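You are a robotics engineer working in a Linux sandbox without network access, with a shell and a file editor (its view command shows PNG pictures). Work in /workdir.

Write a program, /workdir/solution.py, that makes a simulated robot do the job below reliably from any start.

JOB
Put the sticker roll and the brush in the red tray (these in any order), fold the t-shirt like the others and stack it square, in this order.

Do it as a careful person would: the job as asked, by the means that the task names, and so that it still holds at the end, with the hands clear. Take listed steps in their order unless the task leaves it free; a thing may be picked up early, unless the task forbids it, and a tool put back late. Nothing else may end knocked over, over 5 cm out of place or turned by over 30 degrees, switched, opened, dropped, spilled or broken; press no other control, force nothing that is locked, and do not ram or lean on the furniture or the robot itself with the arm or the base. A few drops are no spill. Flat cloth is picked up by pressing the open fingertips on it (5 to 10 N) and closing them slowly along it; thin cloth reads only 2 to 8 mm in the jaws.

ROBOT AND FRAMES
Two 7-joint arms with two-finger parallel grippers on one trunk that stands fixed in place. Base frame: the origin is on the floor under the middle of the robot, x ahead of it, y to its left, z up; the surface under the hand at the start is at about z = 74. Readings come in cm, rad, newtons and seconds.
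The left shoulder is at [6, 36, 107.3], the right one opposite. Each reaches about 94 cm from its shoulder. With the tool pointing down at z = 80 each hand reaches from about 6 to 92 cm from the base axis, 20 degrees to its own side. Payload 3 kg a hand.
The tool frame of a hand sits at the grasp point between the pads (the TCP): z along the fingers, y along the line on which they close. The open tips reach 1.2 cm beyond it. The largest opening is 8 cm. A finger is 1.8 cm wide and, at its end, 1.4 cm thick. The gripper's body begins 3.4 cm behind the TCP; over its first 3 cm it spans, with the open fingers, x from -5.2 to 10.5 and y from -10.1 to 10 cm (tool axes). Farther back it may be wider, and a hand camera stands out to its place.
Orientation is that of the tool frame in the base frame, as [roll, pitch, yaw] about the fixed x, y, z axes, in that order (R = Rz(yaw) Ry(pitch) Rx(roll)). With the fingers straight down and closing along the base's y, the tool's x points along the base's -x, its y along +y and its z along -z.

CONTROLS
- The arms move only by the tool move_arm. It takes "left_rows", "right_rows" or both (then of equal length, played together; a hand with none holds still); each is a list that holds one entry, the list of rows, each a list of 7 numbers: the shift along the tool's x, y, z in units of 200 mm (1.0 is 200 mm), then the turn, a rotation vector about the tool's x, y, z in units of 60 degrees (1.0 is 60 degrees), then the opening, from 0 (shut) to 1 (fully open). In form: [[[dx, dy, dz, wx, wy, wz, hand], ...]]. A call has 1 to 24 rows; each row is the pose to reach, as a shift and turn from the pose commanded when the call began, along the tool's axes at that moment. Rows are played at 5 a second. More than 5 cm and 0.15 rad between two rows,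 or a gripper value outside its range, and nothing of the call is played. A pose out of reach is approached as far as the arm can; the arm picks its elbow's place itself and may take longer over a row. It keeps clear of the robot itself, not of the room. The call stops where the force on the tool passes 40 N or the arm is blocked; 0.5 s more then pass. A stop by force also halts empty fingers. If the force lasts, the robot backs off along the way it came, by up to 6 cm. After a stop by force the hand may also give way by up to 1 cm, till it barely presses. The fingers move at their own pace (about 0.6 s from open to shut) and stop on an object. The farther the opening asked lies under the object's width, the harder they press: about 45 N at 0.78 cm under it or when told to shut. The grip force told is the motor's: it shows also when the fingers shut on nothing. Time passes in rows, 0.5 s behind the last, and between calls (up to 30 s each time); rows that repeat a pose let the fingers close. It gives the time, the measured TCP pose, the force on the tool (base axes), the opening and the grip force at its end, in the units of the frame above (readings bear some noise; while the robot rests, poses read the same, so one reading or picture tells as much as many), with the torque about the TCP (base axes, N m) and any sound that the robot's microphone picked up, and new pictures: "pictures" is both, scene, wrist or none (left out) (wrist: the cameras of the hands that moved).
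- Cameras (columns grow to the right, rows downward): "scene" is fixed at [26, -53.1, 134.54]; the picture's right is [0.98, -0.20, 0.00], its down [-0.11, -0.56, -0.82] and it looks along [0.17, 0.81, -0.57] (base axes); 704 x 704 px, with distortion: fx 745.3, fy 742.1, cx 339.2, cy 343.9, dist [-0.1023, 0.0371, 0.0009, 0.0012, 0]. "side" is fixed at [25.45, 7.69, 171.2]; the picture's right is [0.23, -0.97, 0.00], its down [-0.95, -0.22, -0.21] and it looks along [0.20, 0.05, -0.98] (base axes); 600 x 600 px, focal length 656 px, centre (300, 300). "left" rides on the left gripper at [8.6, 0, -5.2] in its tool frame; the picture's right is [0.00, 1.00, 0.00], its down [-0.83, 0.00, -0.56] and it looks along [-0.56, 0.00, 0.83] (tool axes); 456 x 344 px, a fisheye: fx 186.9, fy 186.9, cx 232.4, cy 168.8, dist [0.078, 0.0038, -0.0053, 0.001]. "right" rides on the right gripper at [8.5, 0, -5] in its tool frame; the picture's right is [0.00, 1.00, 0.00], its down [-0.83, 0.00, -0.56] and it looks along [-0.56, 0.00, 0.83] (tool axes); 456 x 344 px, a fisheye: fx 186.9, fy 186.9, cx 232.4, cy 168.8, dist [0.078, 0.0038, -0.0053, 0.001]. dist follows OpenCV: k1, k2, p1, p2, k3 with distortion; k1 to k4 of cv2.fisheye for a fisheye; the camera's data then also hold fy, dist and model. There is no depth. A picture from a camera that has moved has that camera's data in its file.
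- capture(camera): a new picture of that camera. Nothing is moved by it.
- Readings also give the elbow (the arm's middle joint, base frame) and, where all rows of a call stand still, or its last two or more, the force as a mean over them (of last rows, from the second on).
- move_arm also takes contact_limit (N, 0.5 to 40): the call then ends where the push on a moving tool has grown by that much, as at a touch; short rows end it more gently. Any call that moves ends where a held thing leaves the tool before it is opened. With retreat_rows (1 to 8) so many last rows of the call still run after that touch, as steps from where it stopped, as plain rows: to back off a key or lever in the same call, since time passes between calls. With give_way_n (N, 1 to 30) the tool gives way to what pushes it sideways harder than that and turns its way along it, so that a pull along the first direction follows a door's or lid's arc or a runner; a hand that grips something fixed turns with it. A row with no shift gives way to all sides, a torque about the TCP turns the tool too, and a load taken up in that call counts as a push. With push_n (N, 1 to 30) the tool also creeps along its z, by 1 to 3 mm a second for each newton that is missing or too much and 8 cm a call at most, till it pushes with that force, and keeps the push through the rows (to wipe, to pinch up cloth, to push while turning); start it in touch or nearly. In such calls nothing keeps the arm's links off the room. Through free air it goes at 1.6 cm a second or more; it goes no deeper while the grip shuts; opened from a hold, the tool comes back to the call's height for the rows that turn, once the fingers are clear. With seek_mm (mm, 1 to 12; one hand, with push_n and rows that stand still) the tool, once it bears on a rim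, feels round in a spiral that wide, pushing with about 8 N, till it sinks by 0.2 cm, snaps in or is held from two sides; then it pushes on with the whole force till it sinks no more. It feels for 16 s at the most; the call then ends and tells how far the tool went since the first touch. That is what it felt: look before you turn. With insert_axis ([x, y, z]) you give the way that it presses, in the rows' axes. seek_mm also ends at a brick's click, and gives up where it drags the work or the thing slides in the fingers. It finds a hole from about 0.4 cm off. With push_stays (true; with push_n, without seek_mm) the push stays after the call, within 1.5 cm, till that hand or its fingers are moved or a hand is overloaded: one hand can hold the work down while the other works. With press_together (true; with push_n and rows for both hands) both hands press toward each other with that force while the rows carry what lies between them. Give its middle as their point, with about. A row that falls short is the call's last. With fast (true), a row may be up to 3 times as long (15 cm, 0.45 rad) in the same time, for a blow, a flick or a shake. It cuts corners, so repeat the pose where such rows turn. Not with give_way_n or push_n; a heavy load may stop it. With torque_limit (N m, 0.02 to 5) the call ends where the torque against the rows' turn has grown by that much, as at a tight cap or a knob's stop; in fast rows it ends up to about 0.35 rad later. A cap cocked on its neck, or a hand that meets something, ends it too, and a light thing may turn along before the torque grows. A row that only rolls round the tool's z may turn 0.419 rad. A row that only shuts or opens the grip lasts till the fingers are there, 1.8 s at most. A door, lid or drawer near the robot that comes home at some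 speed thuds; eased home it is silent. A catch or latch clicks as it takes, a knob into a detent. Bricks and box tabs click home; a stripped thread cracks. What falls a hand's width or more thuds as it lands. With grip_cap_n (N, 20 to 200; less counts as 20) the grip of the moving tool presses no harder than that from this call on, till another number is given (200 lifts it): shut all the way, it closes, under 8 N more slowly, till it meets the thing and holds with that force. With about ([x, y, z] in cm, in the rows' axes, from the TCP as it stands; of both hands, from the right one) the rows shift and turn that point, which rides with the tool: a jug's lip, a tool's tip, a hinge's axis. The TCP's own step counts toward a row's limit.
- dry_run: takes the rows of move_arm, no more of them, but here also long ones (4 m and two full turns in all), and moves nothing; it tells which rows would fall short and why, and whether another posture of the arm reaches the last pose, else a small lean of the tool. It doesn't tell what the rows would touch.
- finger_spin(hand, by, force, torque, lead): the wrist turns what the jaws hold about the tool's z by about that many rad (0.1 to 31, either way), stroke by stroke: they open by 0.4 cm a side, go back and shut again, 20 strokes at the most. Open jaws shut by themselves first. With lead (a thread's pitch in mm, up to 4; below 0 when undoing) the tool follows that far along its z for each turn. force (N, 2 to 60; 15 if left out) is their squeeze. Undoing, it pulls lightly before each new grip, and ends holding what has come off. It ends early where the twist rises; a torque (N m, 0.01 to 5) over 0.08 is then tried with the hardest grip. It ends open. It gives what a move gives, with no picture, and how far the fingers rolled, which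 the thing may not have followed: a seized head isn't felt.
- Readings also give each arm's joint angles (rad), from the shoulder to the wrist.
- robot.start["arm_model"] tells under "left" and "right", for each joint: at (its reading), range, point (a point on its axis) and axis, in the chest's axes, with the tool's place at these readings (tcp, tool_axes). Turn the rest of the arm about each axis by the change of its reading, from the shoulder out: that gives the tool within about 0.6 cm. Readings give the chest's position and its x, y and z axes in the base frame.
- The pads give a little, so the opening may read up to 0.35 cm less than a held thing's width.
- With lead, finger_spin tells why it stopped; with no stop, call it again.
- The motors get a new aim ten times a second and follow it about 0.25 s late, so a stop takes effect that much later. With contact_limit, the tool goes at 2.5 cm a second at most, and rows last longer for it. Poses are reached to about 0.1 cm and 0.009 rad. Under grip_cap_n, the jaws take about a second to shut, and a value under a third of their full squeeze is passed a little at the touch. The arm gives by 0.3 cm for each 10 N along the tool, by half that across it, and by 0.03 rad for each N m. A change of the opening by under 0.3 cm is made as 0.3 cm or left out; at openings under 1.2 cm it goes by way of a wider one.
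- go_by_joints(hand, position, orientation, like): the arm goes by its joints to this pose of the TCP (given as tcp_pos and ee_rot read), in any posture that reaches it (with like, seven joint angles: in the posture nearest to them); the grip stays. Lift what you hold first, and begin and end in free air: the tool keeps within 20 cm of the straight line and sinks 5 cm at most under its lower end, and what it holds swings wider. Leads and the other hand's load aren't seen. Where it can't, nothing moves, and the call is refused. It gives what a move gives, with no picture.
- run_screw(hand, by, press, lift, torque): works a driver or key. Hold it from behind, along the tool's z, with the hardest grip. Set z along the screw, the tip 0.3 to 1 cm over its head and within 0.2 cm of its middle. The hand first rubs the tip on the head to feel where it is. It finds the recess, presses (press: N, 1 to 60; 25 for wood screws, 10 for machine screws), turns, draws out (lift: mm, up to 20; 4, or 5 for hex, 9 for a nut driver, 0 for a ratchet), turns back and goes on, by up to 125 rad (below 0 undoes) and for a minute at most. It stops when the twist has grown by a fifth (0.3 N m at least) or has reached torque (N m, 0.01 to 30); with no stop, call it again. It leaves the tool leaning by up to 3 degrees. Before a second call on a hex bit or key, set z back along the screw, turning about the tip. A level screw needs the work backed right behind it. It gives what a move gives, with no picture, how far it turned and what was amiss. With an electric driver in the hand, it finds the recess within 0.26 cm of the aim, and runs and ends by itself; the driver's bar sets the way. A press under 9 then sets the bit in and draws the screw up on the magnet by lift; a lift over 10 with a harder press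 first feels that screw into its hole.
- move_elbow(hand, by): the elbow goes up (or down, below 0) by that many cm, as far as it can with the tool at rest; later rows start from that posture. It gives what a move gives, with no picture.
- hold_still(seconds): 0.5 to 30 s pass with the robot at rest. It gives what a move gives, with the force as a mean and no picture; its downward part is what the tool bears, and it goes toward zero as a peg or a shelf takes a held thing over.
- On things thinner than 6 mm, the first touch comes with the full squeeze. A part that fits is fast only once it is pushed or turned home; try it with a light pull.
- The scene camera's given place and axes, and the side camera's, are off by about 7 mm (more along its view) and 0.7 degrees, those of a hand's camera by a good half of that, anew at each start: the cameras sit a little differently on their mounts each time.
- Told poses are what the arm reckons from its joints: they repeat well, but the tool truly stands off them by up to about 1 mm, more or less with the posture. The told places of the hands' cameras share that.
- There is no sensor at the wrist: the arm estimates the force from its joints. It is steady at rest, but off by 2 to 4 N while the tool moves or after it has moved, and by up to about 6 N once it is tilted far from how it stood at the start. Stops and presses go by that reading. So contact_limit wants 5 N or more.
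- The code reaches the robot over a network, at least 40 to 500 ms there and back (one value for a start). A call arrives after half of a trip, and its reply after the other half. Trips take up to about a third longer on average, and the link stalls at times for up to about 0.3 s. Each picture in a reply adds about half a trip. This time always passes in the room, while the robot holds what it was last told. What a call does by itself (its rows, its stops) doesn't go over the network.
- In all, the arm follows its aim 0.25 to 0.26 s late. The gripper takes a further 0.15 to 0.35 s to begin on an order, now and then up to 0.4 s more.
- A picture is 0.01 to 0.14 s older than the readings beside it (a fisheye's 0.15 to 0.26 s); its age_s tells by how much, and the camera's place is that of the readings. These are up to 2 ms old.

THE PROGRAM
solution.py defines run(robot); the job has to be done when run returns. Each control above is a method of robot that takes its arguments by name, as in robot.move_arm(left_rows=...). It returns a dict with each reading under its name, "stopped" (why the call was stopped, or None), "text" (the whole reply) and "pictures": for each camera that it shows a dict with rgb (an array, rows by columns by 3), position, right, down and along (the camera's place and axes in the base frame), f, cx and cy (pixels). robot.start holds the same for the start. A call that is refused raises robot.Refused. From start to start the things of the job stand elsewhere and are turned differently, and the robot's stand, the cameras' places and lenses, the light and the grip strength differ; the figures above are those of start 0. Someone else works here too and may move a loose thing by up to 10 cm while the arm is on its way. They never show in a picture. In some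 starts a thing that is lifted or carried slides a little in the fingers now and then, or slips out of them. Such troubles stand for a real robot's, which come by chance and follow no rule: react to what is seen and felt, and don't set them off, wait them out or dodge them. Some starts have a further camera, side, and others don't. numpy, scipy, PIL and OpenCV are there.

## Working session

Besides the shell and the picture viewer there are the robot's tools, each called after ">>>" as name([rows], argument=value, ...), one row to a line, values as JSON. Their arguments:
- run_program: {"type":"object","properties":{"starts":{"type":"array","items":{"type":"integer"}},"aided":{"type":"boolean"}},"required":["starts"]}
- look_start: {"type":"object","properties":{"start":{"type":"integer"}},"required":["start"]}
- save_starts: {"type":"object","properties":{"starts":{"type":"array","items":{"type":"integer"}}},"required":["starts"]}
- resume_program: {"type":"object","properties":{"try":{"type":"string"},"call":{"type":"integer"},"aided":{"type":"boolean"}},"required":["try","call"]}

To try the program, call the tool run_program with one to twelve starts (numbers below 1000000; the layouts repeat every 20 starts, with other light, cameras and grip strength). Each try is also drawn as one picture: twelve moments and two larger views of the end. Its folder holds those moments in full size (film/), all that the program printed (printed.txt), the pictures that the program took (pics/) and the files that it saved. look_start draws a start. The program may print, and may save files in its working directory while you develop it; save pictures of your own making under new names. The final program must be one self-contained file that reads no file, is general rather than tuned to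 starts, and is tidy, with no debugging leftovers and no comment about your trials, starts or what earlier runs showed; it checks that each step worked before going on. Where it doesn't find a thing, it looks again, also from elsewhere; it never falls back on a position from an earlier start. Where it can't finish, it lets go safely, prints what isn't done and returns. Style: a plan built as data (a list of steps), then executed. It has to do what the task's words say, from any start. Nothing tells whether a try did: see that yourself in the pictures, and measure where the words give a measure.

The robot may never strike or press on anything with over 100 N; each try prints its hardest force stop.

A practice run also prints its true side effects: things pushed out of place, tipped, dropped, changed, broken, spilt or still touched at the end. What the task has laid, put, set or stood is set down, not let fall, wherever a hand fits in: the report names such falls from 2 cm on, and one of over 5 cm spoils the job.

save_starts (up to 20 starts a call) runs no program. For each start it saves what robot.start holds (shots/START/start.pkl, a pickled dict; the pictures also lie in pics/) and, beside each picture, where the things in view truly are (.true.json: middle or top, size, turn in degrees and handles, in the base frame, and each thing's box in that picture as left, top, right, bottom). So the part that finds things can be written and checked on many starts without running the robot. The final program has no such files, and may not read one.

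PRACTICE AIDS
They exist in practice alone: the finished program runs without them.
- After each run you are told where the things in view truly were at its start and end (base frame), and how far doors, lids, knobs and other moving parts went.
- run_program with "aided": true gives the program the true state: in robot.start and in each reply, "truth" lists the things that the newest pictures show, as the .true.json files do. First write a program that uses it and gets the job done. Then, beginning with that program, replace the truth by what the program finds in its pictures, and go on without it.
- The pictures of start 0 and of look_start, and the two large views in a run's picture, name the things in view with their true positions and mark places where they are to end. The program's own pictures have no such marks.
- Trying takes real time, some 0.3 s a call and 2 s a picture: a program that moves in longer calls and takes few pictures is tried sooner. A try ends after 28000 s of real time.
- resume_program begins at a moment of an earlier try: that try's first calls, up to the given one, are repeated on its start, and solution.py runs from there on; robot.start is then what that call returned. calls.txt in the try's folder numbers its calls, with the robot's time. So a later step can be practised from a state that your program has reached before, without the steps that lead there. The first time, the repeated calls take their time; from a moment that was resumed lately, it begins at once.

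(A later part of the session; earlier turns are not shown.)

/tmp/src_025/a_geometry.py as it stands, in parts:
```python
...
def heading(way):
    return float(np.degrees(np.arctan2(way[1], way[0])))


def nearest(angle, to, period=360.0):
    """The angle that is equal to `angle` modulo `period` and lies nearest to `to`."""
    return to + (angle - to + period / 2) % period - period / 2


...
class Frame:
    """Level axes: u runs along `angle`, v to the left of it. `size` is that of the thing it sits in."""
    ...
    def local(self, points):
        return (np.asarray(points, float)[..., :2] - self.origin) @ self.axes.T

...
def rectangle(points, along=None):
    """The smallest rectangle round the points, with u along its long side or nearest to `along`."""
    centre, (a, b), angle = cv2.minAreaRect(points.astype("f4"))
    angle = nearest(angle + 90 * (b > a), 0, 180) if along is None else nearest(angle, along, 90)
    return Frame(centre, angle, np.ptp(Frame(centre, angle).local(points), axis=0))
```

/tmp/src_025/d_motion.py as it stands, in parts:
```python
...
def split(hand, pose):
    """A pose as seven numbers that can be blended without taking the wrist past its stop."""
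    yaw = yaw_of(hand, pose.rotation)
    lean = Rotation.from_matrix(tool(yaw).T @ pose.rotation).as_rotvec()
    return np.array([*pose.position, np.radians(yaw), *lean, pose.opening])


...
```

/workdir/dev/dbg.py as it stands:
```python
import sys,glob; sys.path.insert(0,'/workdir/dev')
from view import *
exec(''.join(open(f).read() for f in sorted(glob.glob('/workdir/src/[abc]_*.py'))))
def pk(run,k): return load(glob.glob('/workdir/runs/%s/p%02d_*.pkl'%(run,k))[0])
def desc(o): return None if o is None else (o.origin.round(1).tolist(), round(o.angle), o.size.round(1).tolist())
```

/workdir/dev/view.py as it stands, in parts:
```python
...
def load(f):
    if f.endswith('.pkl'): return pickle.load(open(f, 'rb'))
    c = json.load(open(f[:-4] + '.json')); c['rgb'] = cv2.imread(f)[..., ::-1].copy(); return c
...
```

>>> run_program(starts=[220,222,224,225,227,228,230,231,234,235,238,239], aided=true)

```text
start 220: the program ran to its end; ended at 402 s after 188 calls; force stops 0; side effects: none; picture: runs/027_start220/film.png
truly, at the start (base frame, cm): sticker roll middle [52.0, 18.7, 75.5], turned 73.0 degrees; red tray top [38.0, 28.0, 74.4], turned 90.0 degrees; brush middle [54.4, 41.2, 75.2], turned -155.0 degrees; teal t-shirt middle [55.9, -8.0, 74.2], its own corners (two of the hem, then the upper outer ends) [[29.9, -26.2, 74.2], [29.9, 10.2, 74.3], [68.6, 19.5, 74.3], [68.6, -35.4, 74.3]], the middle of its top edge [78.3, -8.0, 74.2], 100% lying open; red tray middle [38.0, 28.0, 75.5], turned -90.0 degrees; box lid middle [86.0, 44.0, 84.2], turned -86.0 degrees; shoe box middle [86.0, 44.0, 79.8], turned -86.0 degrees
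truly, at the end (base frame, cm): sticker roll middle [38.1, 32.1, 75.9], turned 53.0 degrees; red tray top [38.0, 28.0, 74.4], turned 90.0 degrees; brush middle [38.0, 25.0, 75.6], turned -180.0 degrees; teal t-shirt middle [41.9, -48.0, 79.1], its own corners (two of the hem, then the upper outer ends) [[53.7, -42.9, 79.1], [54.6, -51.4, 79.1], [45.3, -42.8, 79.8], [44.2, -53.4, 79.1]], the middle of its top edge [53.6, -47.7, 79.1], 28% lying open; folded teal t-shirt middle [42.5, -47.9, 77.1], turned -90.0 degrees; red tray middle [38.0, 28.0, 75.5], turned -90.0 degrees; folded teal t-shirt middle [43.6, -47.6, 75.0], turned -92.0 degrees; box lid middle [86.0, 44.0, 84.2], turned -86.0 degrees
A; 0.41/0.46 0.39/0.37 reach 0 [49.7 21. ]; 0.51/0.57 alved 1 [24.5 21.1]; 0.71/0.76 ce_up 181 [24.8 21. ]; ed_up -2 [24.5 21.1]; 0.46 cr 45 cr 10 
  [c2.2 s7 L1.3 R0.4 cr11 B-0.0,0.2,0 n1.9 h1.0 z80.7]
  [c0.6 s3 L0.5 R0.4 cr29 B-0.0,0.2,0 n0.2 h0.8 z81.0]Done

start 222: the program ran to its end; ended at 430 s after 206 calls; force stops 0; side effects: none; picture: runs/027_start222/film.png
truly, at the start (base frame, cm): sticker roll middle [59.9, 9.1, 75.5], turned 88.0 degrees; red tray top [43.0, 13.0, 74.4], turned 90.0 degrees; brush middle [64.0, 18.9, 75.2], turned 26.0 degrees; teal t-shirt middle [60.9, -23.0, 74.2], its own corners (two of the hem, then the upper outer ends) [[34.9, -41.2, 74.2], [34.9, -4.8, 74.3], [73.6, 4.5, 74.3], [73.6, -50.4, 74.3]], the middle of its top edge [83.3, -23.0, 74.2], 100% lying open; red tray middle [43.0, 13.0, 75.5], turned -90.0 degrees; folded teal t-shirt middle [51.9, -65.7, 77.1], turned -97.0 degrees; folded teal t-shirt middle [52.9, -66.0, 75.0], turned -100.0 degrees
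truly, at the end (base frame, cm): sticker roll middle [42.7, 15.4, 75.9], turned 73.0 degrees; red tray top [42.8, 13.0, 74.4], turned 90.0 degrees; brush middle [42.2, 9.8, 75.6], turned 1.0 degrees; teal t-shirt middle [51.2, -65.6, 79.2], its own corners (two of the hem, then the upper outer ends) [[63.3, -62.2, 79.2], [63.0, -70.6, 79.1], [54.9, -60.7, 79.5], [53.2, -71.2, 79.2]], the middle of its top edge [62.9, -68.9, 79.1], 28% lying open; red tray middle [42.8, 13.0, 75.5], turned -90.0 degrees; folded teal t-shirt middle [51.6, -65.6, 77.1], turned -97.0 degrees; folded teal t-shirt middle [52.8, -66.0, 75.0], turned -100.0 degrees; box lid middle [91.0, 29.0, 84.2], turned -86.0 degrees
B; touch 76.4; Trying to put the brush in the tray: the fingers meet something on their way down
SHORT 52.7 stopped in row 10 (left hand): the held thing left the tool; the commanded pose is now the measured one reach [('l', [50.0, 11.0, 82.0], [43.0, 10.0, 82.0])]
Trying to put the brush in the tray: the arm was stopped (stopped in row 10 (left hand): the held thing left the tool; the commanded pose is now the measured one)
0.44/0.46 0.29/0.32 reach -1 [49.7 20.4]; 0.44/0.48 alved 0 [24.7 21.2]; 0.80/0.76 ce_up -179 [24.8 21. ]; ed_up -9 [24.1 21. ]; 0.43 cr 19 cr 7 
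  [c0.8 s2 L0.9 R-0.3 cr7 B0.0,0.0,0 n0.9 h1.1 z80.8]
  [c-0.9 s-1 L0.9 R0.8 cr28 B0.0,0.0,0 n-1.7 h0.8 z81.1]Done

start 224: the program ran to its end; ended at 383 s after 195 calls; force stops 0; side effects: none; picture: runs/027_start224/film.png
truly, at the start (base frame, cm): sticker roll middle [56.6, 7.9, 75.5], turned 106.0 degrees; red tray top [43.0, 13.0, 74.4], turned 90.0 degrees; brush middle [59.9, 25.4, 75.2], turned 149.0 degrees; teal t-shirt middle [60.9, -23.0, 74.2], its own corners (two of the hem, then the upper outer ends) [[34.9, -41.2, 74.2], [34.9, -4.8, 74.3], [73.6, 4.5, 74.3], [73.6, -50.4, 74.3]], the middle of its top edge [83.3, -23.0, 74.2], 100% lying open; red tray middle [43.0, 13.0, 75.5], turned -90.0 degrees; box lid middle [91.0, 29.0, 84.2], turned -86.0 degrees; shoe box middle [91.0, 29.0, 79.8], turned -86.0 degrees
truly, at the end (base frame, cm): sticker roll middle [42.8, 9.2, 75.9], turned 84.0 degrees; red tray top [43.0, 13.0, 74.4], turned 90.0 degrees; brush middle [42.8, 15.5, 75.6], turned -179.0 degrees; teal t-shirt middle [52.5, -66.1, 79.2], its own corners (two of the hem, then the upper outer ends) [[61.1, -55.9, 79.2], [65.7, -64.9, 79.3], [54.5, -59.8, 79.5], [56.4, -70.6, 79.1]], the middle of its top edge [63.8, -62.7, 79.4], 29% lying open; red tray middle [43.0, 13.0, 75.5], turned -90.0 degrees; folded teal t-shirt middle [53.9, -65.0, 75.0], turned -71.0 degrees; box lid middle [91.0, 29.0, 84.2], turned -86.0 degrees
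C; 0.40/0.30 0.35/0.35 reach 1 [50.1 21.2]; 0.53/0.62 alved 3 [24.8 21.4]; 0.68/0.75 ce_up -186 [25.  21.4]; ed_up 26 [24.7 21.9]; 0.47 cr 48 cr 4 
  [c-1.1 s-1 L1.3 R0.6 cr3 B-0.1,0.1,0 n-1.0 h1.3 z81.2]
  [c-0.7 s-0 L1.3 R0.3 cr11 B-0.1,0.1,0 n-0.9 h1.4 z81.5]Done

start 225: the program ran to its end; ended at 394 s after 179 calls; force stops 0; side effects: none; picture: runs/027_start225/film.png
truly, at the start (base frame, cm): sticker roll middle [65.5, 8.5, 75.5], turned -83.0 degrees; red tray top [38.0, 13.0, 74.4], turned 90.0 degrees; brush middle [53.2, 7.6, 75.2], turned 74.0 degrees; teal t-shirt middle [55.9, -23.0, 74.2], its own corners (two of the hem, then the upper outer ends) [[29.9, -41.2, 74.2], [29.9, -4.8, 74.3], [68.6, 4.5, 74.3], [68.6, -50.5, 74.3]], the middle of its top edge [78.3, -23.0, 74.2], 100% lying open; box lid middle [86.0, 29.0, 84.2], turned -86.0 degrees; shoe box middle [86.0, 29.0, 79.8], turned -86.0 degrees; red tray middle [38.0, 13.0, 75.5], turned -90.0 degrees
truly, at the end (base frame, cm): sticker roll middle [37.8, 9.8, 75.9], turned -104.0 degrees; red tray top [38.0, 13.0, 74.4], turned 90.0 degrees; brush middle [37.5, 15.8, 75.6], turned -180.0 degrees; teal t-shirt middle [47.2, -64.5, 79.1], its own corners (two of the hem, then the upper outer ends) [[58.5, -57.2, 79.2], [60.8, -66.5, 79.0], [49.4, -58.9, 79.6], [49.8, -69.9, 79.1]], the middle of its top edge [58.5, -63.1, 78.8], 29% lying open; red tray middle [38.0, 13.0, 75.5], turned -90.0 degrees; folded teal t-shirt middle [49.0, -63.9, 75.0], turned -86.0 degrees; box lid middle [86.0, 29.0, 84.2], turned -86.0 degrees; shoe box middle [86.0, 29.0, 79.8], turned -86.0 degrees
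A; 0.40/0.49 0.43/0.40 reach 0 [49.7 20.6]; 0.43/0.69 alved 2 [25.  21.3]; 0.76/0.82 ce_up -173 [24.5 20.9]; ed_up 3 [23.8 21. ]; 0.40 cr 46 cr 11 
  [c3.4 s9 L2.5 R-0.3 cr12 B-0.0,0.0,-0 n3.1 h2.3 z80.8]
  [c0.7 s4 L1.6 R0.1 cr18 B-0.0,0.0,-0 n0.6 h1.7 z81.1]Done

start 227: the program ran to its end; ended at 345 s after 184 calls; force stops 0; side effects: none; picture: runs/027_start227/film.png
truly, at the start (base frame, cm): sticker roll middle [60.4, 18.7, 75.5], turned -51.0 degrees; red tray top [38.0, 23.0, 74.4], turned 90.0 degrees; brush middle [65.0, 30.4, 75.2], turned 111.0 degrees; teal t-shirt middle [55.9, -13.0, 74.2], its own corners (two of the hem, then the upper outer ends) [[29.9, -31.2, 74.2], [29.9, 5.2, 74.3], [68.6, 14.5, 74.3], [68.6, -40.4, 74.3]], the middle of its top edge [78.3, -13.0, 74.2], 100% lying open; box lid middle [86.0, 39.0, 84.2], turned -86.0 degrees; red tray middle [38.0, 23.0, 75.5], turned -90.0 degrees; shoe box middle [86.0, 39.0, 79.8], turned -86.0 degrees
truly, at the end (base frame, cm): sticker roll middle [38.1, 20.6, 75.9], turned -72.0 degrees; red tray top [38.0, 23.0, 74.4], turned 90.0 degrees; brush middle [38.3, 26.1, 75.6], turned -180.0 degrees; teal t-shirt middle [52.3, -56.0, 79.1], its own corners (two of the hem, then the upper outer ends) [[60.2, -46.5, 78.9], [65.0, -54.6, 78.7], [53.4, -50.2, 79.6], [57.5, -59.7, 79.1]], the middle of its top edge [63.6, -51.2, 78.6], 29% lying open; red tray middle [38.0, 23.0, 75.5], turned -90.0 degrees; folded teal t-shirt middle [51.7, -56.3, 77.1], turned -64.0 degrees; folded teal t-shirt middle [52.9, -55.3, 75.0], turned -66.0 degrees; box lid middle [86.0, 39.0, 84.2], turned -86.0 degrees
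B; 0.39/0.39 0.42/0.42 reach -1 [49.6 21.2]; 0.70/0.78 alved 0 [24.3 21.2]; 0.76/0.73 ce_up -179 [25.6 21.1]; ed_up 30 [25.2 21.3]; 0.50 cr 27 cr 7 
  [c0.2 s0 L0.9 R-0.0 cr7 B-0.7,0.1,-1 n0.2 h0.4 z80.7]
  [c-1.1 s-2 L0.8 R1.2 cr13 B-0.7,0.1,-1 n-1.8 h0.3 z81.1]
  [c-0.9 s-3 L0.9 R0.6 cr7 B-0.7,0.1,-1 n-0.6 h0.4 z80.9]Done

start 228: the program ran to its end; ended at 426 s after 187 calls; force stops 0; side effects: none; picture: runs/027_start228/film.png
truly, at the start (base frame, cm): sticker roll middle [64.2, 16.9, 75.5], turned 45.0 degrees; red tray top [43.0, 18.0, 74.4], turned 90.0 degrees; brush middle [65.8, 30.5, 75.2], turned -131.0 degrees; teal t-shirt middle [60.9, -18.0, 74.2], its own corners (two of the hem, then the upper outer ends) [[34.9, -36.2, 74.2], [34.9, 0.2, 74.3], [73.6, 9.5, 74.3], [73.6, -45.5, 74.3]], the middle of its top edge [83.3, -18.0, 74.2], 100% lying open; red tray middle [43.0, 18.0, 75.5], turned -90.0 degrees
truly, at the end (base frame, cm): sticker roll middle [43.0, 22.0, 75.9], turned 24.0 degrees; red tray top [43.0, 18.0, 74.4], turned 90.0 degrees; brush middle [42.9, 14.9, 75.6], turned -180.0 degrees; teal t-shirt middle [53.0, -58.1, 79.1], its own corners (two of the hem, then the upper outer ends) [[64.3, -51.0, 79.1], [65.9, -61.1, 79.2], [56.5, -52.3, 79.5], [56.0, -62.9, 79.1]], the middle of its top edge [64.8, -58.6, 78.9], 29% lying open; red tray middle [43.0, 18.0, 75.5], turned -90.0 degrees; folded teal t-shirt middle [53.3, -58.3, 77.1], turned -86.0 degrees; folded teal t-shirt middle [54.6, -57.6, 75.0], turned -89.0 degrees; box lid middle [91.0, 34.0, 84.2], turned -86.0 degrees
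C; 0.30/0.33 0.22/0.37 reach 1 [49.8 21.3]; 0.67/0.44 alved 3 [24.3 21.9]; 0.81/0.74 ce_up -177 [24.9 21.6]; ed_up 5 [24.5 21.7]; 0.33 cr 61 cr 11 
  [c-1.2 s0 L1.3 R0.5 cr11 B-0.2,0.1,0 n-1.2 h1.3 z80.9]
  [c-0.3 s2 L1.4 R0.1 cr26 B-0.2,0.1,0 n-1.1 h1.4 z81.0]Done

start 230: the program ran to its end; ended at 342 s after 182 calls; force stops 0; side effects: none; picture: runs/027_start230/film.png
truly, at the start (base frame, cm): sticker roll middle [42.2, 23.0, 75.5], turned 29.0 degrees; red tray top [48.8, 38.5, 74.4], turned 79.0 degrees; brush middle [63.7, 34.6, 75.2], turned 157.0 degrees; teal t-shirt middle [60.9, -8.0, 74.2], its own corners (two of the hem, then the upper outer ends) [[34.9, -26.2, 74.2], [34.9, 10.2, 74.3], [73.6, 19.5, 74.3], [73.6, -35.4, 74.3]], the middle of its top edge [83.3, -8.0, 74.2], 100% lying open; red tray middle [48.8, 38.5, 75.5], turned -101.0 degrees
truly, at the end (base frame, cm): sticker roll middle [49.5, 41.5, 75.9], turned -1.0 degrees; red tray top [48.8, 38.5, 74.4], turned 79.0 degrees; brush middle [48.2, 35.5, 75.6], turned 169.0 degrees; teal t-shirt middle [56.3, -49.7, 79.1], its own corners (two of the hem, then the upper outer ends) [[69.1, -44.3, 78.6], [69.4, -54.1, 79.0], [58.9, -45.0, 79.4], [59.2, -54.9, 79.1]], the middle of its top edge [67.4, -49.5, 78.8], 29% lying open; folded teal t-shirt middle [56.6, -49.9, 77.1], turned -90.0 degrees; red tray middle [48.8, 38.5, 75.5], turned -101.0 degrees
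A; 0.45/0.31 0.38/0.36 reach 0 [49.7 20.7]; 0.36/0.47 alved 2 [24.7 21.9]; 0.75/0.77 ce_up 183 [24.  21.2]; ed_up -2 [24.2 21.3]; 0.39 cr 35 cr 15 
  [c2.0 s5 L2.1 R-0.4 cr15 B0.0,0.0,0 n2.0 h1.0 z80.8]
  [c0.7 s3 L1.3 R0.4 cr23 B0.0,0.0,0 n0.5 h0.8 z80.8]Done

start 231: the program ran to its end; ended at 389 s after 207 calls; force stops 0; side effects: none; picture: runs/027_start231/film.png
truly, at the start (base frame, cm): sticker roll middle [51.6, 15.4, 75.5], turned 71.0 degrees; red tray top [33.0, 23.0, 74.4], turned 90.0 degrees; brush middle [48.0, 24.9, 75.2], turned -17.0 degrees; teal t-shirt middle [50.9, -13.0, 74.2], its own corners (two of the hem, then the upper outer ends) [[24.9, -31.2, 74.2], [24.9, 5.2, 74.3], [63.6, 14.5, 74.3], [63.6, -40.4, 74.3]], the middle of its top edge [73.3, -13.0, 74.2], 100% lying open; red tray middle [33.0, 23.0, 75.5], turned -90.0 degrees; box lid middle [81.0, 39.0, 84.2], turned -86.0 degrees; shoe box middle [81.0, 39.0, 79.8], turned -86.0 degrees
truly, at the end (base frame, cm): sticker roll middle [33.2, 26.1, 75.9], turned 45.0 degrees; red tray top [33.0, 23.0, 74.4], turned 90.0 degrees; brush middle [33.3, 20.0, 75.6], turned 0.0 degrees; teal t-shirt middle [36.8, -52.1, 79.1], its own corners (two of the hem, then the upper outer ends) [[47.9, -45.4, 79.3], [50.1, -53.1, 78.6], [38.8, -46.0, 79.6], [39.2, -57.8, 79.2]], the middle of its top edge [48.5, -52.1, 79.0], 28% lying open; red tray middle [33.0, 23.0, 75.5], turned -90.0 degrees; folded teal t-shirt middle [37.0, -52.9, 77.1], turned -84.0 degrees; folded teal t-shirt middle [38.5, -52.0, 75.0], turned -87.0 degrees; box lid middle [81.0, 39.0, 84.2], turned -86.0 degrees; shoe box middle [81.0, 39.0, 79.8], turned -86.0 degrees
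B; SHORT 60.4 stopped in row 4 (left hand): the held thing left the tool; the commanded pose is now the measured one reach [('l', [50.0, 16.0, 82.0], [33.0, 25.0, 82.0])]
Trying to put the sticker roll in the tray: the arm was stopped (stopped in row 4 (left hand): the held thing left the tool; the commanded pose is now the measured one)
touch 77.0; 0.28/0.34 0.34/0.50 reach 0 [49.7 20.7]; 0.59/0.47 alved 2 [24.8 21.1]; 0.71/0.81 ce_up -175 [24.6 20.7]; ed_up 7 [24.4 20.8]; 0.56 cr 41 cr 7 
  [c2.3 s5 L1.9 R-0.6 cr4 B-0.2,0.1,0 n1.9 h2.4 z80.9]
  [c1.0 s2 L1.7 R-0.6 cr20 B-0.2,0.1,0 n0.1 h2.4 z81.2]
  [c0.7 s1 L1.7 R-0.3 cr20 B-0.2,0.1,0 n-0.4 h2.4 z81.3]Done

start 234: the program ran to its end; ended at 411 s after 199 calls; force stops 0; side effects: none; picture: runs/027_start234/film.png
truly, at the start (base frame, cm): sticker roll middle [62.6, 15.5, 75.5], turned -146.0 degrees; red tray top [36.5, 17.7, 74.4], turned 2.0 degrees; brush middle [52.8, 9.6, 75.2], turned 4.0 degrees; teal t-shirt middle [50.9, -23.0, 74.2], its own corners (two of the hem, then the upper outer ends) [[24.9, -41.2, 74.2], [24.9, -4.8, 74.3], [63.6, 4.5, 74.3], [63.6, -50.4, 74.3]], the middle of its top edge [73.3, -23.0, 74.2], 100% lying open; red tray middle [36.5, 17.7, 75.5], turned -178.0 degrees; box lid middle [81.0, 29.0, 84.2], turned -86.0 degrees; shoe box middle [81.0, 29.0, 79.8], turned -86.0 degrees; folded teal t-shirt middle [44.6, -64.2, 77.1], turned -93.0 degrees
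truly, at the end (base frame, cm): sticker roll middle [39.6, 17.8, 75.9], turned -134.0 degrees; red tray top [36.5, 17.7, 74.4], turned 2.0 degrees; brush middle [33.6, 17.8, 75.6], turned -89.0 degrees; teal t-shirt middle [44.1, -63.7, 79.1], its own corners (two of the hem, then the upper outer ends) [[56.9, -59.4, 78.8], [57.2, -67.9, 78.9], [46.4, -57.8, 79.5], [46.5, -69.3, 79.1]], the middle of its top edge [55.5, -63.5, 79.0], 27% lying open; red tray middle [36.5, 17.7, 75.5], turned -178.0 degrees; box lid middle [81.0, 29.0, 84.2], turned -86.0 degrees; folded teal t-shirt middle [45.5, -64.2, 75.0], turned -96.0 degrees; shoe box middle [81.0, 29.0, 79.8], turned -86.0 degrees
C; 0.36/0.40 0.36/0.42 reach -1 [49.5 20.9]; 0.46/0.67 alved 1 [24.4 22. ]; 0.82/0.80 ce_up 178 [24.7 20.9]; ed_up -5 [24.3 21.2]; 0.50 cr 36 cr 9 
  [c1.2 s4 L1.5 R0.2 cr9 B0.0,0.0,0 n1.3 h1.2 z80.9]
  [c1.1 s3 L1.4 R0.3 cr8 B0.0,0.0,0 n1.3 h1.2 z80.9]
  [c0.9 s3 L1.3 R0.3 cr7 B0.0,0.0,0 n1.3 h1.2 z80.9]Done

start 235: the program ran to its end; ended at 403 s after 181 calls; force stops 0; side effects: none; picture: runs/027_start235/film.png
truly, at the start (base frame, cm): sticker roll middle [51.8, 13.8, 75.5], turned 76.0 degrees; red tray top [33.0, 18.0, 74.4], turned 90.0 degrees; brush middle [49.1, 23.6, 75.2], turned -79.0 degrees; teal t-shirt middle [50.9, -18.0, 74.2], its own corners (two of the hem, then the upper outer ends) [[24.9, -36.2, 74.2], [24.9, 0.2, 74.3], [63.6, 9.5, 74.3], [63.6, -45.5, 74.3]], the middle of its top edge [73.3, -18.0, 74.2], 100% lying open; red tray middle [33.0, 18.0, 75.5], turned -90.0 degrees; box lid middle [81.0, 34.0, 84.2], turned -86.0 degrees; shoe box middle [81.0, 34.0, 79.8], turned -86.0 degrees
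truly, at the end (base frame, cm): sticker roll middle [32.9, 20.4, 75.9], turned 55.0 degrees; red tray top [33.0, 18.0, 74.4], turned 90.0 degrees; brush middle [32.9, 14.9, 75.6], turned 0.0 degrees; teal t-shirt middle [39.3, -60.0, 79.1], its own corners (two of the hem, then the upper outer ends) [[51.0, -56.1, 79.1], [51.4, -65.7, 79.0], [43.1, -54.9, 79.5], [42.6, -64.9, 79.1]], the middle of its top edge [50.8, -63.0, 78.9], 28% lying open; red tray middle [33.0, 18.0, 75.5], turned -90.0 degrees; folded teal t-shirt middle [40.1, -60.0, 77.1], turned -98.0 degrees; folded teal t-shirt middle [41.1, -60.4, 75.0], turned -101.0 degrees; box lid middle [81.0, 34.0, 84.2], turned -86.0 degrees; shoe box middle [81.0, 34.0, 79.8], turned -86.0 degrees
A; 0.45/0.31 0.31/0.31 reach 0 [49.5 20.9]; 0.34/0.42 alved -1 [24.8 21.8]; 0.67/0.76 ce_up 179 [25.1 21. ]; ed_up -10 [24.8 21.2]; 0.36 cr 50 cr 10 
  [c0.3 s1 L1.6 R0.1 cr10 B0.0,0.0,0 n0.5 h0.8 z80.8]
  [c-0.8 s-0 L1.1 R0.9 cr25 B0.0,0.0,0 n-1.4 h0.7 z81.1]Done

start 238: the program ran to its end; ended at 414 s after 183 calls; force stops 0; side effects: none; picture: runs/027_start238/film.png
truly, at the start (base frame, cm): sticker roll middle [58.7, 12.9, 75.5], turned -162.0 degrees; red tray top [43.0, 13.0, 74.4], turned 90.0 degrees; brush middle [56.7, 21.5, 75.2], turned -14.0 degrees; teal t-shirt middle [60.9, -23.0, 74.2], its own corners (two of the hem, then the upper outer ends) [[34.9, -41.2, 74.2], [34.9, -4.8, 74.3], [73.6, 4.5, 74.3], [73.6, -50.5, 74.3]], the middle of its top edge [83.3, -23.0, 74.2], 100% lying open; box lid middle [91.0, 29.0, 84.2], turned -86.0 degrees; red tray middle [43.0, 13.0, 75.5], turned -90.0 degrees; shoe box middle [91.0, 29.0, 79.8], turned -86.0 degrees
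truly, at the end (base frame, cm): sticker roll middle [42.9, 9.8, 75.9], turned 178.0 degrees; red tray top [43.0, 13.0, 74.4], turned 90.0 degrees; brush middle [42.9, 15.8, 75.6], turned -1.0 degrees; teal t-shirt middle [51.6, -63.0, 79.1], its own corners (two of the hem, then the upper outer ends) [[65.6, -56.5, 78.9], [63.5, -69.3, 79.2], [55.4, -58.4, 79.2], [53.6, -68.7, 79.1]], the middle of its top edge [63.0, -64.4, 78.9], 29% lying open; red tray middle [43.0, 13.0, 75.5], turned -90.0 degrees; folded teal t-shirt middle [52.0, -63.1, 77.1], turned -98.0 degrees; folded teal t-shirt middle [53.1, -63.5, 75.0], turned -100.0 degrees; box lid middle [91.0, 29.0, 84.2], turned -86.0 degrees
B; 0.34/0.42 0.22/0.36 reach 1 [50.1 21.2]; 0.42/0.36 alved 3 [25.3 21.7]; 0.78/0.70 ce_up 180 [24.5 21.1]; ed_up -9 [24.3 21.3]; 0.45 cr 43 cr 5 
  [c3.4 s8 L2.6 R-0.4 cr6 B-0.4,-0.0,0 n3.3 h3.0 z80.6]
  [c1.2 s4 L1.0 R0.2 cr33 B-0.3,0.0,-1 n1.0 h2.2 z81.3]
  [c0.9 s3 L1.1 R0.6 cr36 B-0.3,0.0,-1 n0.2 h1.9 z81.3]Done

start 239: the program ran to its end; ended at 353 s after 177 calls; force stops 0; side effects: none; picture: runs/027_start239/film.png
truly, at the start (base frame, cm): sticker roll middle [49.4, 16.4, 75.5], turned 40.0 degrees; red tray top [33.0, 23.0, 74.4], turned 90.0 degrees; brush middle [60.6, 23.5, 75.2], turned 156.0 degrees; teal t-shirt middle [50.9, -13.0, 74.2], its own corners (two of the hem, then the upper outer ends) [[24.9, -31.2, 74.2], [24.9, 5.2, 74.3], [63.6, 14.5, 74.3], [63.6, -40.4, 74.3]], the middle of its top edge [73.3, -13.0, 74.2], 100% lying open; box lid middle [81.0, 39.0, 84.2], turned -86.0 degrees; shoe box middle [81.0, 39.0, 79.8], turned -86.0 degrees; red tray middle [33.0, 23.0, 75.5], turned -90.0 degrees
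truly, at the end (base frame, cm): sticker roll middle [33.1, 25.6, 75.9], turned 20.0 degrees; red tray top [33.0, 23.0, 74.4], turned 90.0 degrees; brush middle [33.1, 19.9, 75.6], turned 180.0 degrees; teal t-shirt middle [38.4, -52.4, 79.1], its own corners (two of the hem, then the upper outer ends) [[49.9, -46.2, 79.1], [51.6, -53.7, 79.1], [40.2, -46.4, 79.8], [41.9, -57.7, 79.1]], the middle of its top edge [49.9, -50.2, 78.9], 27% lying open; folded teal t-shirt middle [39.2, -52.8, 77.1], turned -79.0 degrees; red tray middle [33.0, 23.0, 75.5], turned -90.0 degrees; folded teal t-shirt middle [40.4, -51.5, 75.0], turned -82.0 degrees; box lid middle [81.0, 39.0, 84.2], turned -86.0 degrees; shoe box middle [81.0, 39.0, 79.8], turned -86.0 degrees
C; touch 75.5; 0.20/0.31 0.23/0.35 reach -2 [49.8 20.9]; 0.39/0.62 alved -2 [24.7 21. ]; 0.82/0.78 ce_up 177 [25.  20.6]; ed_up 14 [24.8 20.7]; 0.51 cr 40 cr 8 
  [c1.1 s1 L1.2 R-0.5 cr8 B0.0,0.1,1 n0.8 h0.6 z81.0]
  [c0.4 s-0 L0.8 R-0.5 cr13 B0.0,0.1,1 n0.5 h0.6 z81.0]Done
```

```bash
cd /workdir; python3 dev/show.py 027 2 250 is_stacked#-1:16,measure#0:16,measure#1:16
```

```text
(no output)
```

View /workdir/v/a.jpg

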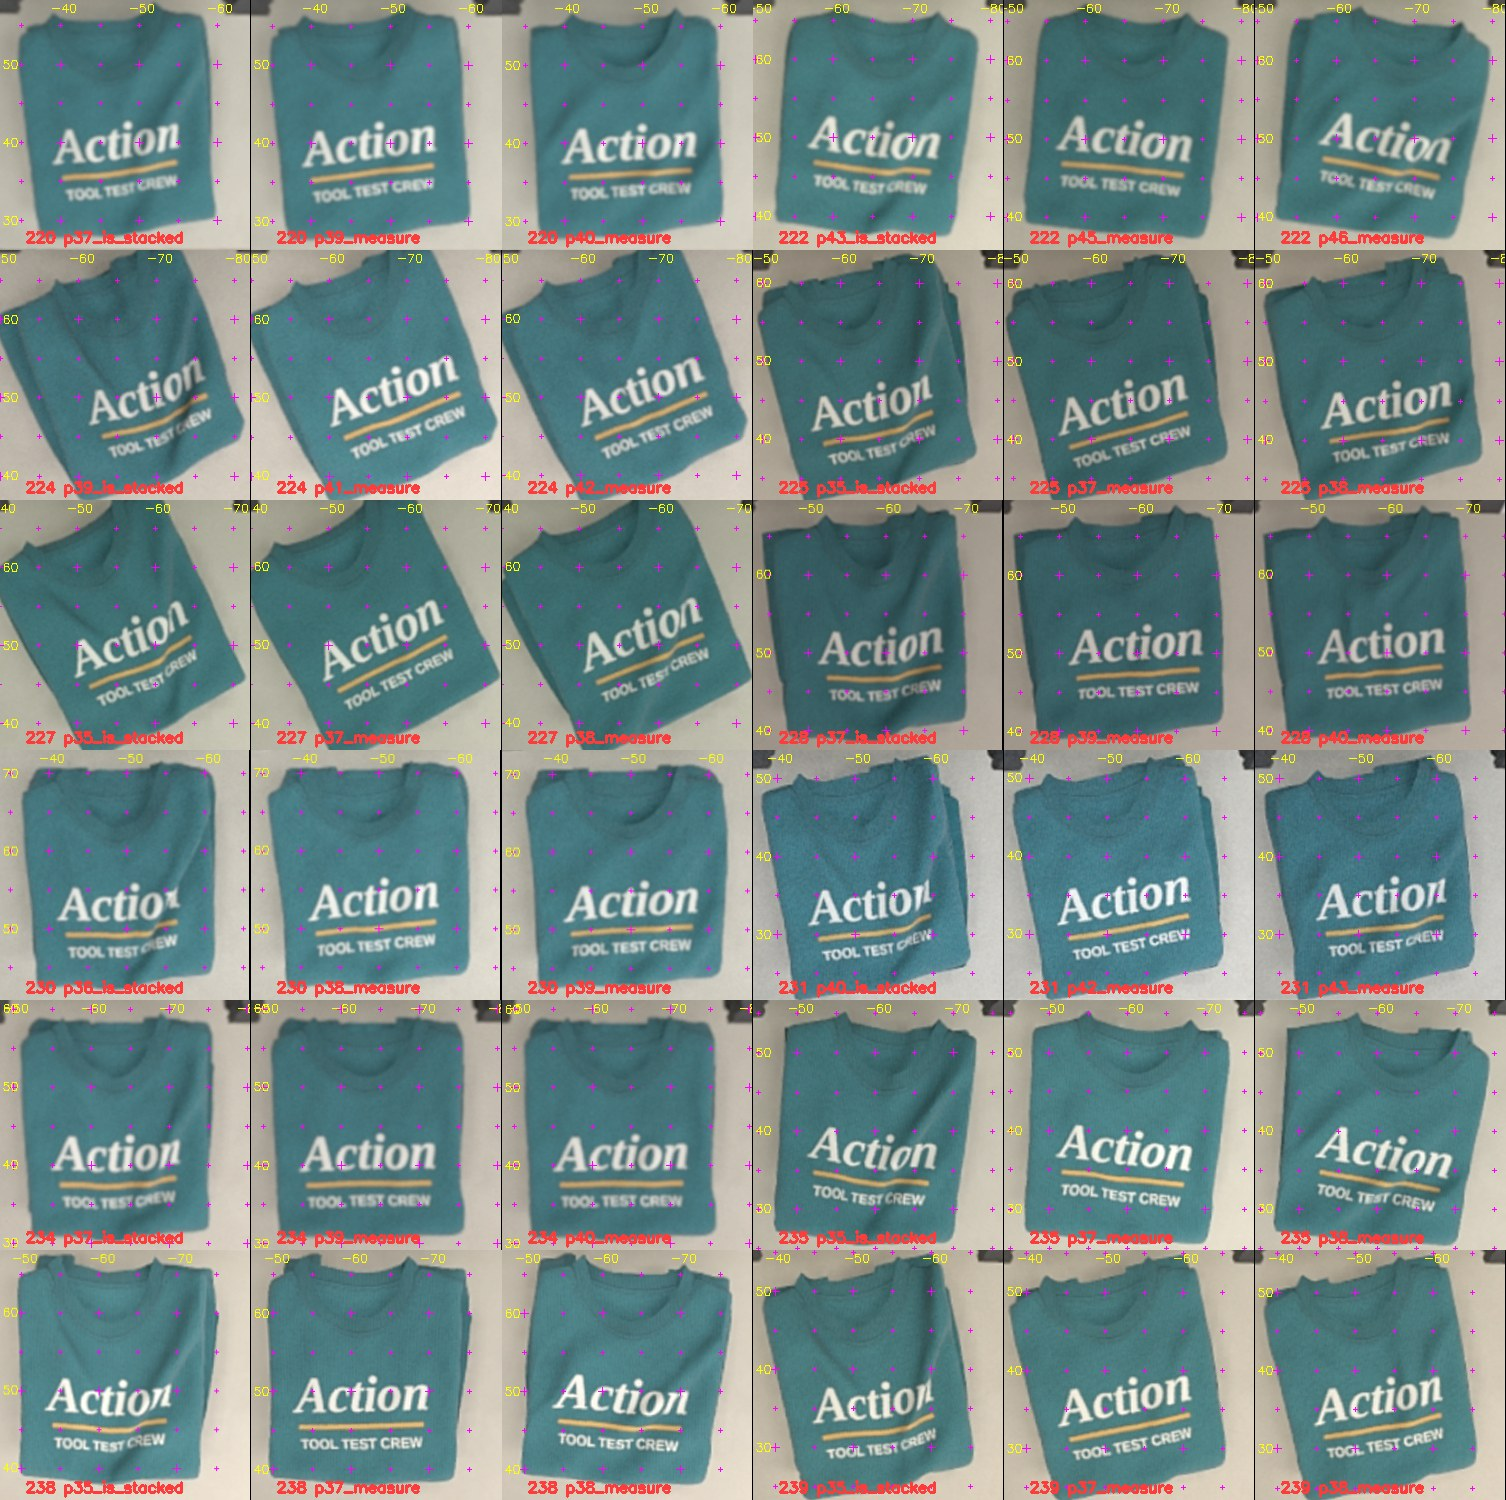

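```bash
cd /workdir; cat > dev/corn.py <<'E'
exec(open('/workdir/dev/dbg.py').read())
np.set_printoptions(linewidth=200,suppress=True,precision=1)
for r in sorted(glob.glob('/workdir/runs/'+sys.argv[1]+'_*')):
    body=None; print(r[-3:],end='')
    for f in sorted(glob.glob(r+'/p[0-9][0-9]_*.pkl')):
        p=load(f); t=p.get('truth') or []; n=os.path.basename(f)[4:-4]
        b=[x for x in t if x['name']=='folded teal t-shirt' and x['centre'][2]>76.5]
        if b: body=Frame(b[0]['centre'][:2],nearest(b[0]['yaw'],10,90))
        s=next((x for x in t if x['name']=='teal t-shirt'),None)
        if s and n in sys.argv[2].split(','):
            c=np.array(s['corners']); fr=body
            if n in('is_face_up','is_halved','stack','is_lined_up'):
                fr=rectangle(c[:,:2],heading(np.array(s['neck'][:2])-s['centre'][:2]))
            l=fr.local(c); l=l[np.argsort(np.arctan2(l[:,1],l[:,0]))]
            print('\t%-11s'%n[:11], ' '.join('%4.1f,%4.1f '%tuple(x) for x in abs(l)-[12.2,10.75]), 'n %4.1f,%4.1f h %4.1f z %.1f'%(*fr.local(s['neck']), fr.local(np.mean(s['own_corners'][:2],0))[1], s['top_z']))
E
echo "fold-right  collar-right collar-left fold-left (outward +)"; python3 dev/corn.py 027 stack,measure
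```

```text
fold-right  collar-right collar-left fold-left (outward +)
220	stack       -1.8,-0.8  -1.5,-0.6  -1.1,-0.6  -1.1,-0.6  n 11.7, 0.8 h -0.2 z 77.4
	measure     -1.7,-0.4   0.4,-1.4  -1.3, 0.4   0.5,-1.6  n 11.3, 1.9 h  1.0 z 80.7
	measure     -1.4,-0.2   0.1,-0.9  -1.3, 0.2   0.2,-1.6  n 11.1, 0.2 h  0.8 z 81.0
222	stack       -1.2,-0.7  -1.0,-0.7  -0.9,-1.2  -0.9,-0.7  n 12.0, 0.2 h  0.6 z 77.2
	measure     -0.8,-1.3  -0.7,-1.4  -1.8, 0.4  -0.2,-0.8  n 11.3, 0.8 h  1.0 z 80.8
	measure     -0.6,-1.3  -2.1, 0.5  -1.8, 0.3  -0.6,-1.0  n 11.3,-1.8 h  0.7 z 81.1
224	stack       -1.1, 0.5  -1.1, 0.5  -3.8, 0.5  -1.5,-1.8  n 11.7,-2.6 h  0.6 z 77.1
	measure     -1.1,-1.4  -0.1,-0.8  -0.6, 0.8  -1.2,-0.9  n 11.3,-1.0 h  1.3 z 81.2
	measure     -1.2,-1.5  -0.1,-0.8  -0.6, 0.8  -1.2,-0.9  n 11.4,-0.9 h  1.4 z 81.5
225	stack       -1.0,-0.7  -1.1,-1.3  -1.0,-0.7  -1.0,-0.7  n 11.6, 0.6 h -0.0 z 77.2
	measure     -2.1,-0.9   1.0,-2.8  -1.4, 1.7   0.5,-1.5  n 10.8, 3.1 h  2.3 z 80.8
	measure     -1.9,-0.9   0.7,-1.7  -1.4, 1.6   0.2,-1.6  n 10.8, 0.6 h  1.7 z 81.1
227	stack       -0.8,-0.6  -0.9,-1.1  -0.8,-1.2  -0.8,-0.6  n 11.7,-0.6 h -0.5 z 77.0
	measure     -2.0,-0.8   0.0,-0.9  -0.7, 0.5  -1.6,-0.7  n 12.9, 0.2 h  0.4 z 80.7
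	measure     -1.9,-0.8  -0.5, 0.4  -0.6, 0.5  -2.0,-0.9  n 12.9,-1.8 h  0.3 z 81.1
	measure     -1.9,-0.9  -0.7, 0.1  -0.8, 0.6  -1.8,-0.8  n 12.9,-0.6 h  0.4 z 80.9
228	stack       -0.8,-0.2  -0.8,-0.2  -1.1,-0.2  -1.8,-1.2  n 12.1,-2.7 h -0.3 z 77.6
	measure     -1.1,-1.1  -0.1,-0.9  -0.8, 1.1  -1.1,-0.8  n 11.3,-1.2 h  1.3 z 80.9
	measure     -1.2,-1.1   0.0,-0.9  -0.7, 1.1  -1.0,-0.9  n 11.5,-1.1 h  1.4 z 81.0
230	stack       -1.1,-0.6  -1.1,-0.6  -1.9,-0.6  -1.2,-0.6  n 11.3, 0.8 h -0.9 z 77.3
	measure     -1.0,-1.5  -0.2,-1.0  -0.4, 0.1  -0.1,-1.0  n 10.4, 2.0 h  1.0 z 80.8
	measure     -0.9,-1.5  -0.4,-0.8  -0.4, 0.0  -0.3,-1.0  n 10.4, 0.5 h  0.8 z 80.8
231	stack       -1.1,-0.7  -1.1,-0.7  -1.4,-0.7  -1.4,-0.7  n 11.8,-0.6 h -0.6 z 77.1
	measure     -2.2,-1.7   1.1,-3.4  -1.2, 1.7  -0.2,-0.6  n 11.4, 1.9 h  2.4 z 80.9
	measure     -2.1,-1.8   1.3,-3.7  -1.1, 1.7  -0.6,-0.7  n 11.6, 0.1 h  2.4 z 81.2
	measure     -2.1,-1.8   1.3,-3.7  -1.1, 1.7  -0.8,-0.8  n 11.5,-0.4 h  2.4 z 81.3
234	stack       -0.9,-1.4  -1.6,-0.2  -0.8,-0.2  -0.8,-0.2  n 11.3, 1.1 h  0.3 z 76.7
	measure     -2.0,-0.6   0.5,-1.4  -0.3, 0.5  -0.4,-1.3  n 11.0, 1.3 h  1.2 z 80.9
	measure     -2.0,-0.6   0.5,-1.3  -0.3, 0.5  -0.4,-1.4  n 11.0, 1.3 h  1.2 z 80.9
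	measure     -2.0,-0.6   0.5,-1.3  -0.4, 0.5  -0.4,-1.4  n 11.0, 1.3 h  1.2 z 80.9
235	stack       -0.8,-0.8  -0.8,-1.4  -0.9,-1.3  -0.8,-0.8  n 11.8,-0.9 h -0.4 z 77.3
	measure     -0.9,-0.8  -0.2,-1.6  -2.3, 1.1   0.2,-1.4  n 11.1, 0.5 h  0.8 z 80.8
	measure     -0.7,-0.8  -0.1,-1.7  -2.3, 1.1   0.2,-1.6  n 11.0,-1.5 h  0.7 z 81.1
238	stack       -1.5,-0.6  -1.5,-0.8  -1.5,-0.6  -1.8,-0.6  n 11.3, 1.1 h  0.8 z 77.2
	measure     -1.8,-1.0   0.7,-1.9  -0.3, 1.1  -0.1,-0.9  n 11.1, 3.3 h  3.0 z 80.6
	measure     -1.5,-0.8   0.1,-0.5  -0.4, 0.9  -0.6,-1.3  n 11.1, 1.0 h  2.2 z 81.3
	measure     -1.4,-0.7  -0.1,-0.2  -0.4, 0.8  -0.6,-1.4  n 11.1, 0.2 h  1.9 z 81.3
239	stack       -1.0,-1.5  -1.6,-0.8  -0.9,-0.8  -0.9,-0.8  n 12.1, 0.7 h -0.3 z 77.1
	measure     -0.4,-2.1  -0.2,-1.7  -1.0,-0.1  -0.1,-1.0  n 11.1, 0.8 h  0.6 z 81.0
	measure     -0.4,-2.1  -0.2,-1.6  -1.2, 0.2  -0.7,-0.5  n 11.0, 0.5 h  0.6 z 81.0
```

```bash
cd /workdir; cat > dev/nh.py <<'E'
exec(open('/workdir/dev/dbg.py').read())
np.set_printoptions(linewidth=200,suppress=True,precision=1)
for r in sorted(glob.glob('/workdir/runs/'+sys.argv[1]+'_*')):
    out={}
    for f in sorted(glob.glob(r+'/p[0-9][0-9]_*.pkl')):
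        p=load(f); t=p.get('truth') or []; n=os.path.basename(f)[4:-4]
        s=next((x for x in t if x['name']=='teal t-shirt'),None)
        if s and n in ('hem_is_in_reach','is_halved','is_face_up','stack','is_stacked','smooth'):
            c=np.array(s['corners']); h=np.mean(s['own_corners'][:2],0)
            fr=rectangle(c[:,:2],heading(np.array(s['neck'][:2])-s['centre'][:2]))
            k=1 if abs(fr.angle)<90 else -1
            d=(fr.local(s['neck'])-fr.local(h)); 
            out[n]='%s %4.0f n%4.1f h%4.1f d%4.1f,%4.1f'%(n[-5:],fr.angle,k*fr.local(s['neck'])[1],k*fr.local(h)[1],d[0] if n!='hem_is_in_reach' else 0,k*d[1])
    print(r[-3:],' | '.join(out.values()))
E
python3 dev/nh.py 027
```

```text
220 reach    0 n-0.4 h-0.0 d 0.0,-0.4 | alved    1 n-0.5 h 0.0 d-1.7,-0.5 | ce_up -178 n-0.7 h 0.2 d 0.4,-0.9 | acked    5 n 1.0 h 0.2 d-0.3, 0.8 | stack    0 n 0.8 h-0.2 d 0.5, 0.9 | mooth    5 n 1.0 h 0.1 d-0.4, 0.9
222 reach    0 n 0.0 h-0.0 d 0.0, 0.1 | alved    1 n-0.2 h-0.3 d-1.8, 0.1 | ce_up  181 n-0.0 h-0.4 d 0.9, 0.3 | acked   -4 n-0.5 h 0.1 d-0.1,-0.6 | stack   -9 n 0.2 h 0.6 d 0.7,-0.4 | mooth   -4 n-0.1 h 0.1 d-0.0,-0.2
224 reach   -1 n 1.2 h-1.1 d 0.0, 2.3 | alved    4 n-0.3 h-0.9 d-1.6, 0.7 | ce_up  182 n 2.3 h-0.5 d 0.7, 2.7 | acked   24 n-2.3 h 0.6 d-0.7,-2.9 | stack   23 n-2.6 h 0.6 d 0.8,-3.2 | mooth   24 n-1.8 h 0.6 d-0.6,-2.3
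225 reach   -0 n-0.2 h-0.2 d 0.0, 0.0 | alved    1 n-0.4 h 0.3 d-2.3,-0.8 | ce_up -173 n-0.1 h 0.3 d 0.2,-0.4 | acked   13 n 0.6 h 0.1 d-1.3, 0.5 | stack    3 n 0.6 h-0.0 d 0.1, 0.6 | mooth   13 n 1.0 h 0.1 d-1.3, 0.9
227 reach   -2 n 0.7 h 0.0 d 0.0, 0.6 | alved    1 n-0.3 h 0.3 d-1.3,-0.7 | ce_up  182 n 0.7 h 0.8 d 1.6,-0.0 | acked   28 n-0.5 h-0.4 d 0.5,-0.1 | stack   30 n-0.6 h-0.5 d 1.4,-0.2 | mooth   28 n-0.6 h-0.3 d 0.6,-0.2
228 reach   -1 n 1.5 h-0.9 d 0.0, 2.4 | alved    3 n-0.1 h-0.8 d-1.2, 0.8 | ce_up  187 n 2.8 h 0.9 d 0.6, 1.9 | acked    6 n-2.0 h 0.4 d-0.7,-2.4 | stack    7 n-2.7 h-0.3 d 0.5,-2.4 | mooth    6 n-2.2 h 0.3 d-0.7,-2.5
230 reach    0 n-0.3 h-0.0 d 0.0,-0.2 | alved    3 n-1.1 h 0.4 d-2.2,-1.5 | ce_up -176 n-0.3 h 1.6 d 0.3,-1.9 | acked    0 n 0.7 h 0.5 d-2.0, 0.2 | stack   -2 n 0.8 h-0.9 d-0.1, 1.7 | mooth    3 n 1.5 h 0.4 d-1.9, 1.0
231 reach    2 n-1.3 h 0.4 d 0.0,-1.6 | alved    2 n-0.2 h 0.2 d-2.0,-0.4 | ce_up -173 n 0.8 h 1.1 d 0.7,-0.3 | acked   11 n-0.6 h-0.1 d-0.9,-0.5 | stack    7 n-0.6 h-0.6 d 0.6,-0.0 | mooth   12 n-0.5 h-0.1 d-1.0,-0.4
234 reach   -2 n 0.2 h 0.1 d 0.0, 0.1 | alved    0 n-0.8 h-0.1 d-1.8,-0.7 | ce_up -182 n-1.0 h-0.5 d-0.2,-0.5 | acked   -1 n 0.8 h 0.4 d-1.4, 0.5 | stack   -3 n 1.1 h 0.3 d-0.4, 0.8 | mooth    1 n 0.4 h 0.2 d-1.5, 0.2
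235 reach    0 n 0.7 h-0.2 d 0.0, 0.9 | alved   -1 n 0.2 h 0.4 d-1.8,-0.2 | ce_up  178 n 0.7 h 0.1 d 1.3, 0.6 | acked   -2 n-1.7 h-0.7 d-0.0,-1.0 | stack  -10 n-0.9 h-0.4 d 1.5,-0.6 | mooth   -2 n-0.9 h-0.6 d-0.0,-0.3
238 reach    1 n-1.0 h-0.7 d 0.0,-0.3 | alved    3 n-1.0 h-0.5 d-2.7,-0.5 | ce_up -180 n-1.2 h-1.0 d 0.2,-0.2 | acked   -5 n 1.8 h 1.5 d-1.6, 0.3 | stack   -9 n 1.1 h 0.8 d-0.1, 0.3 | mooth   -2 n 1.9 h 1.5 d-1.6, 0.4
239 reach   -3 n 0.3 h 0.4 d 0.0,-0.1 | alved   -1 n-1.3 h 0.3 d-2.0,-1.6 | ce_up  177 n-0.4 h 0.8 d 0.8,-1.3 | acked   10 n-0.6 h-0.4 d-0.9,-0.2 | stack   14 n 0.7 h-0.3 d 0.7, 1.0 | mooth   13 n 0.0 h-0.2 d-0.8, 0.2
```

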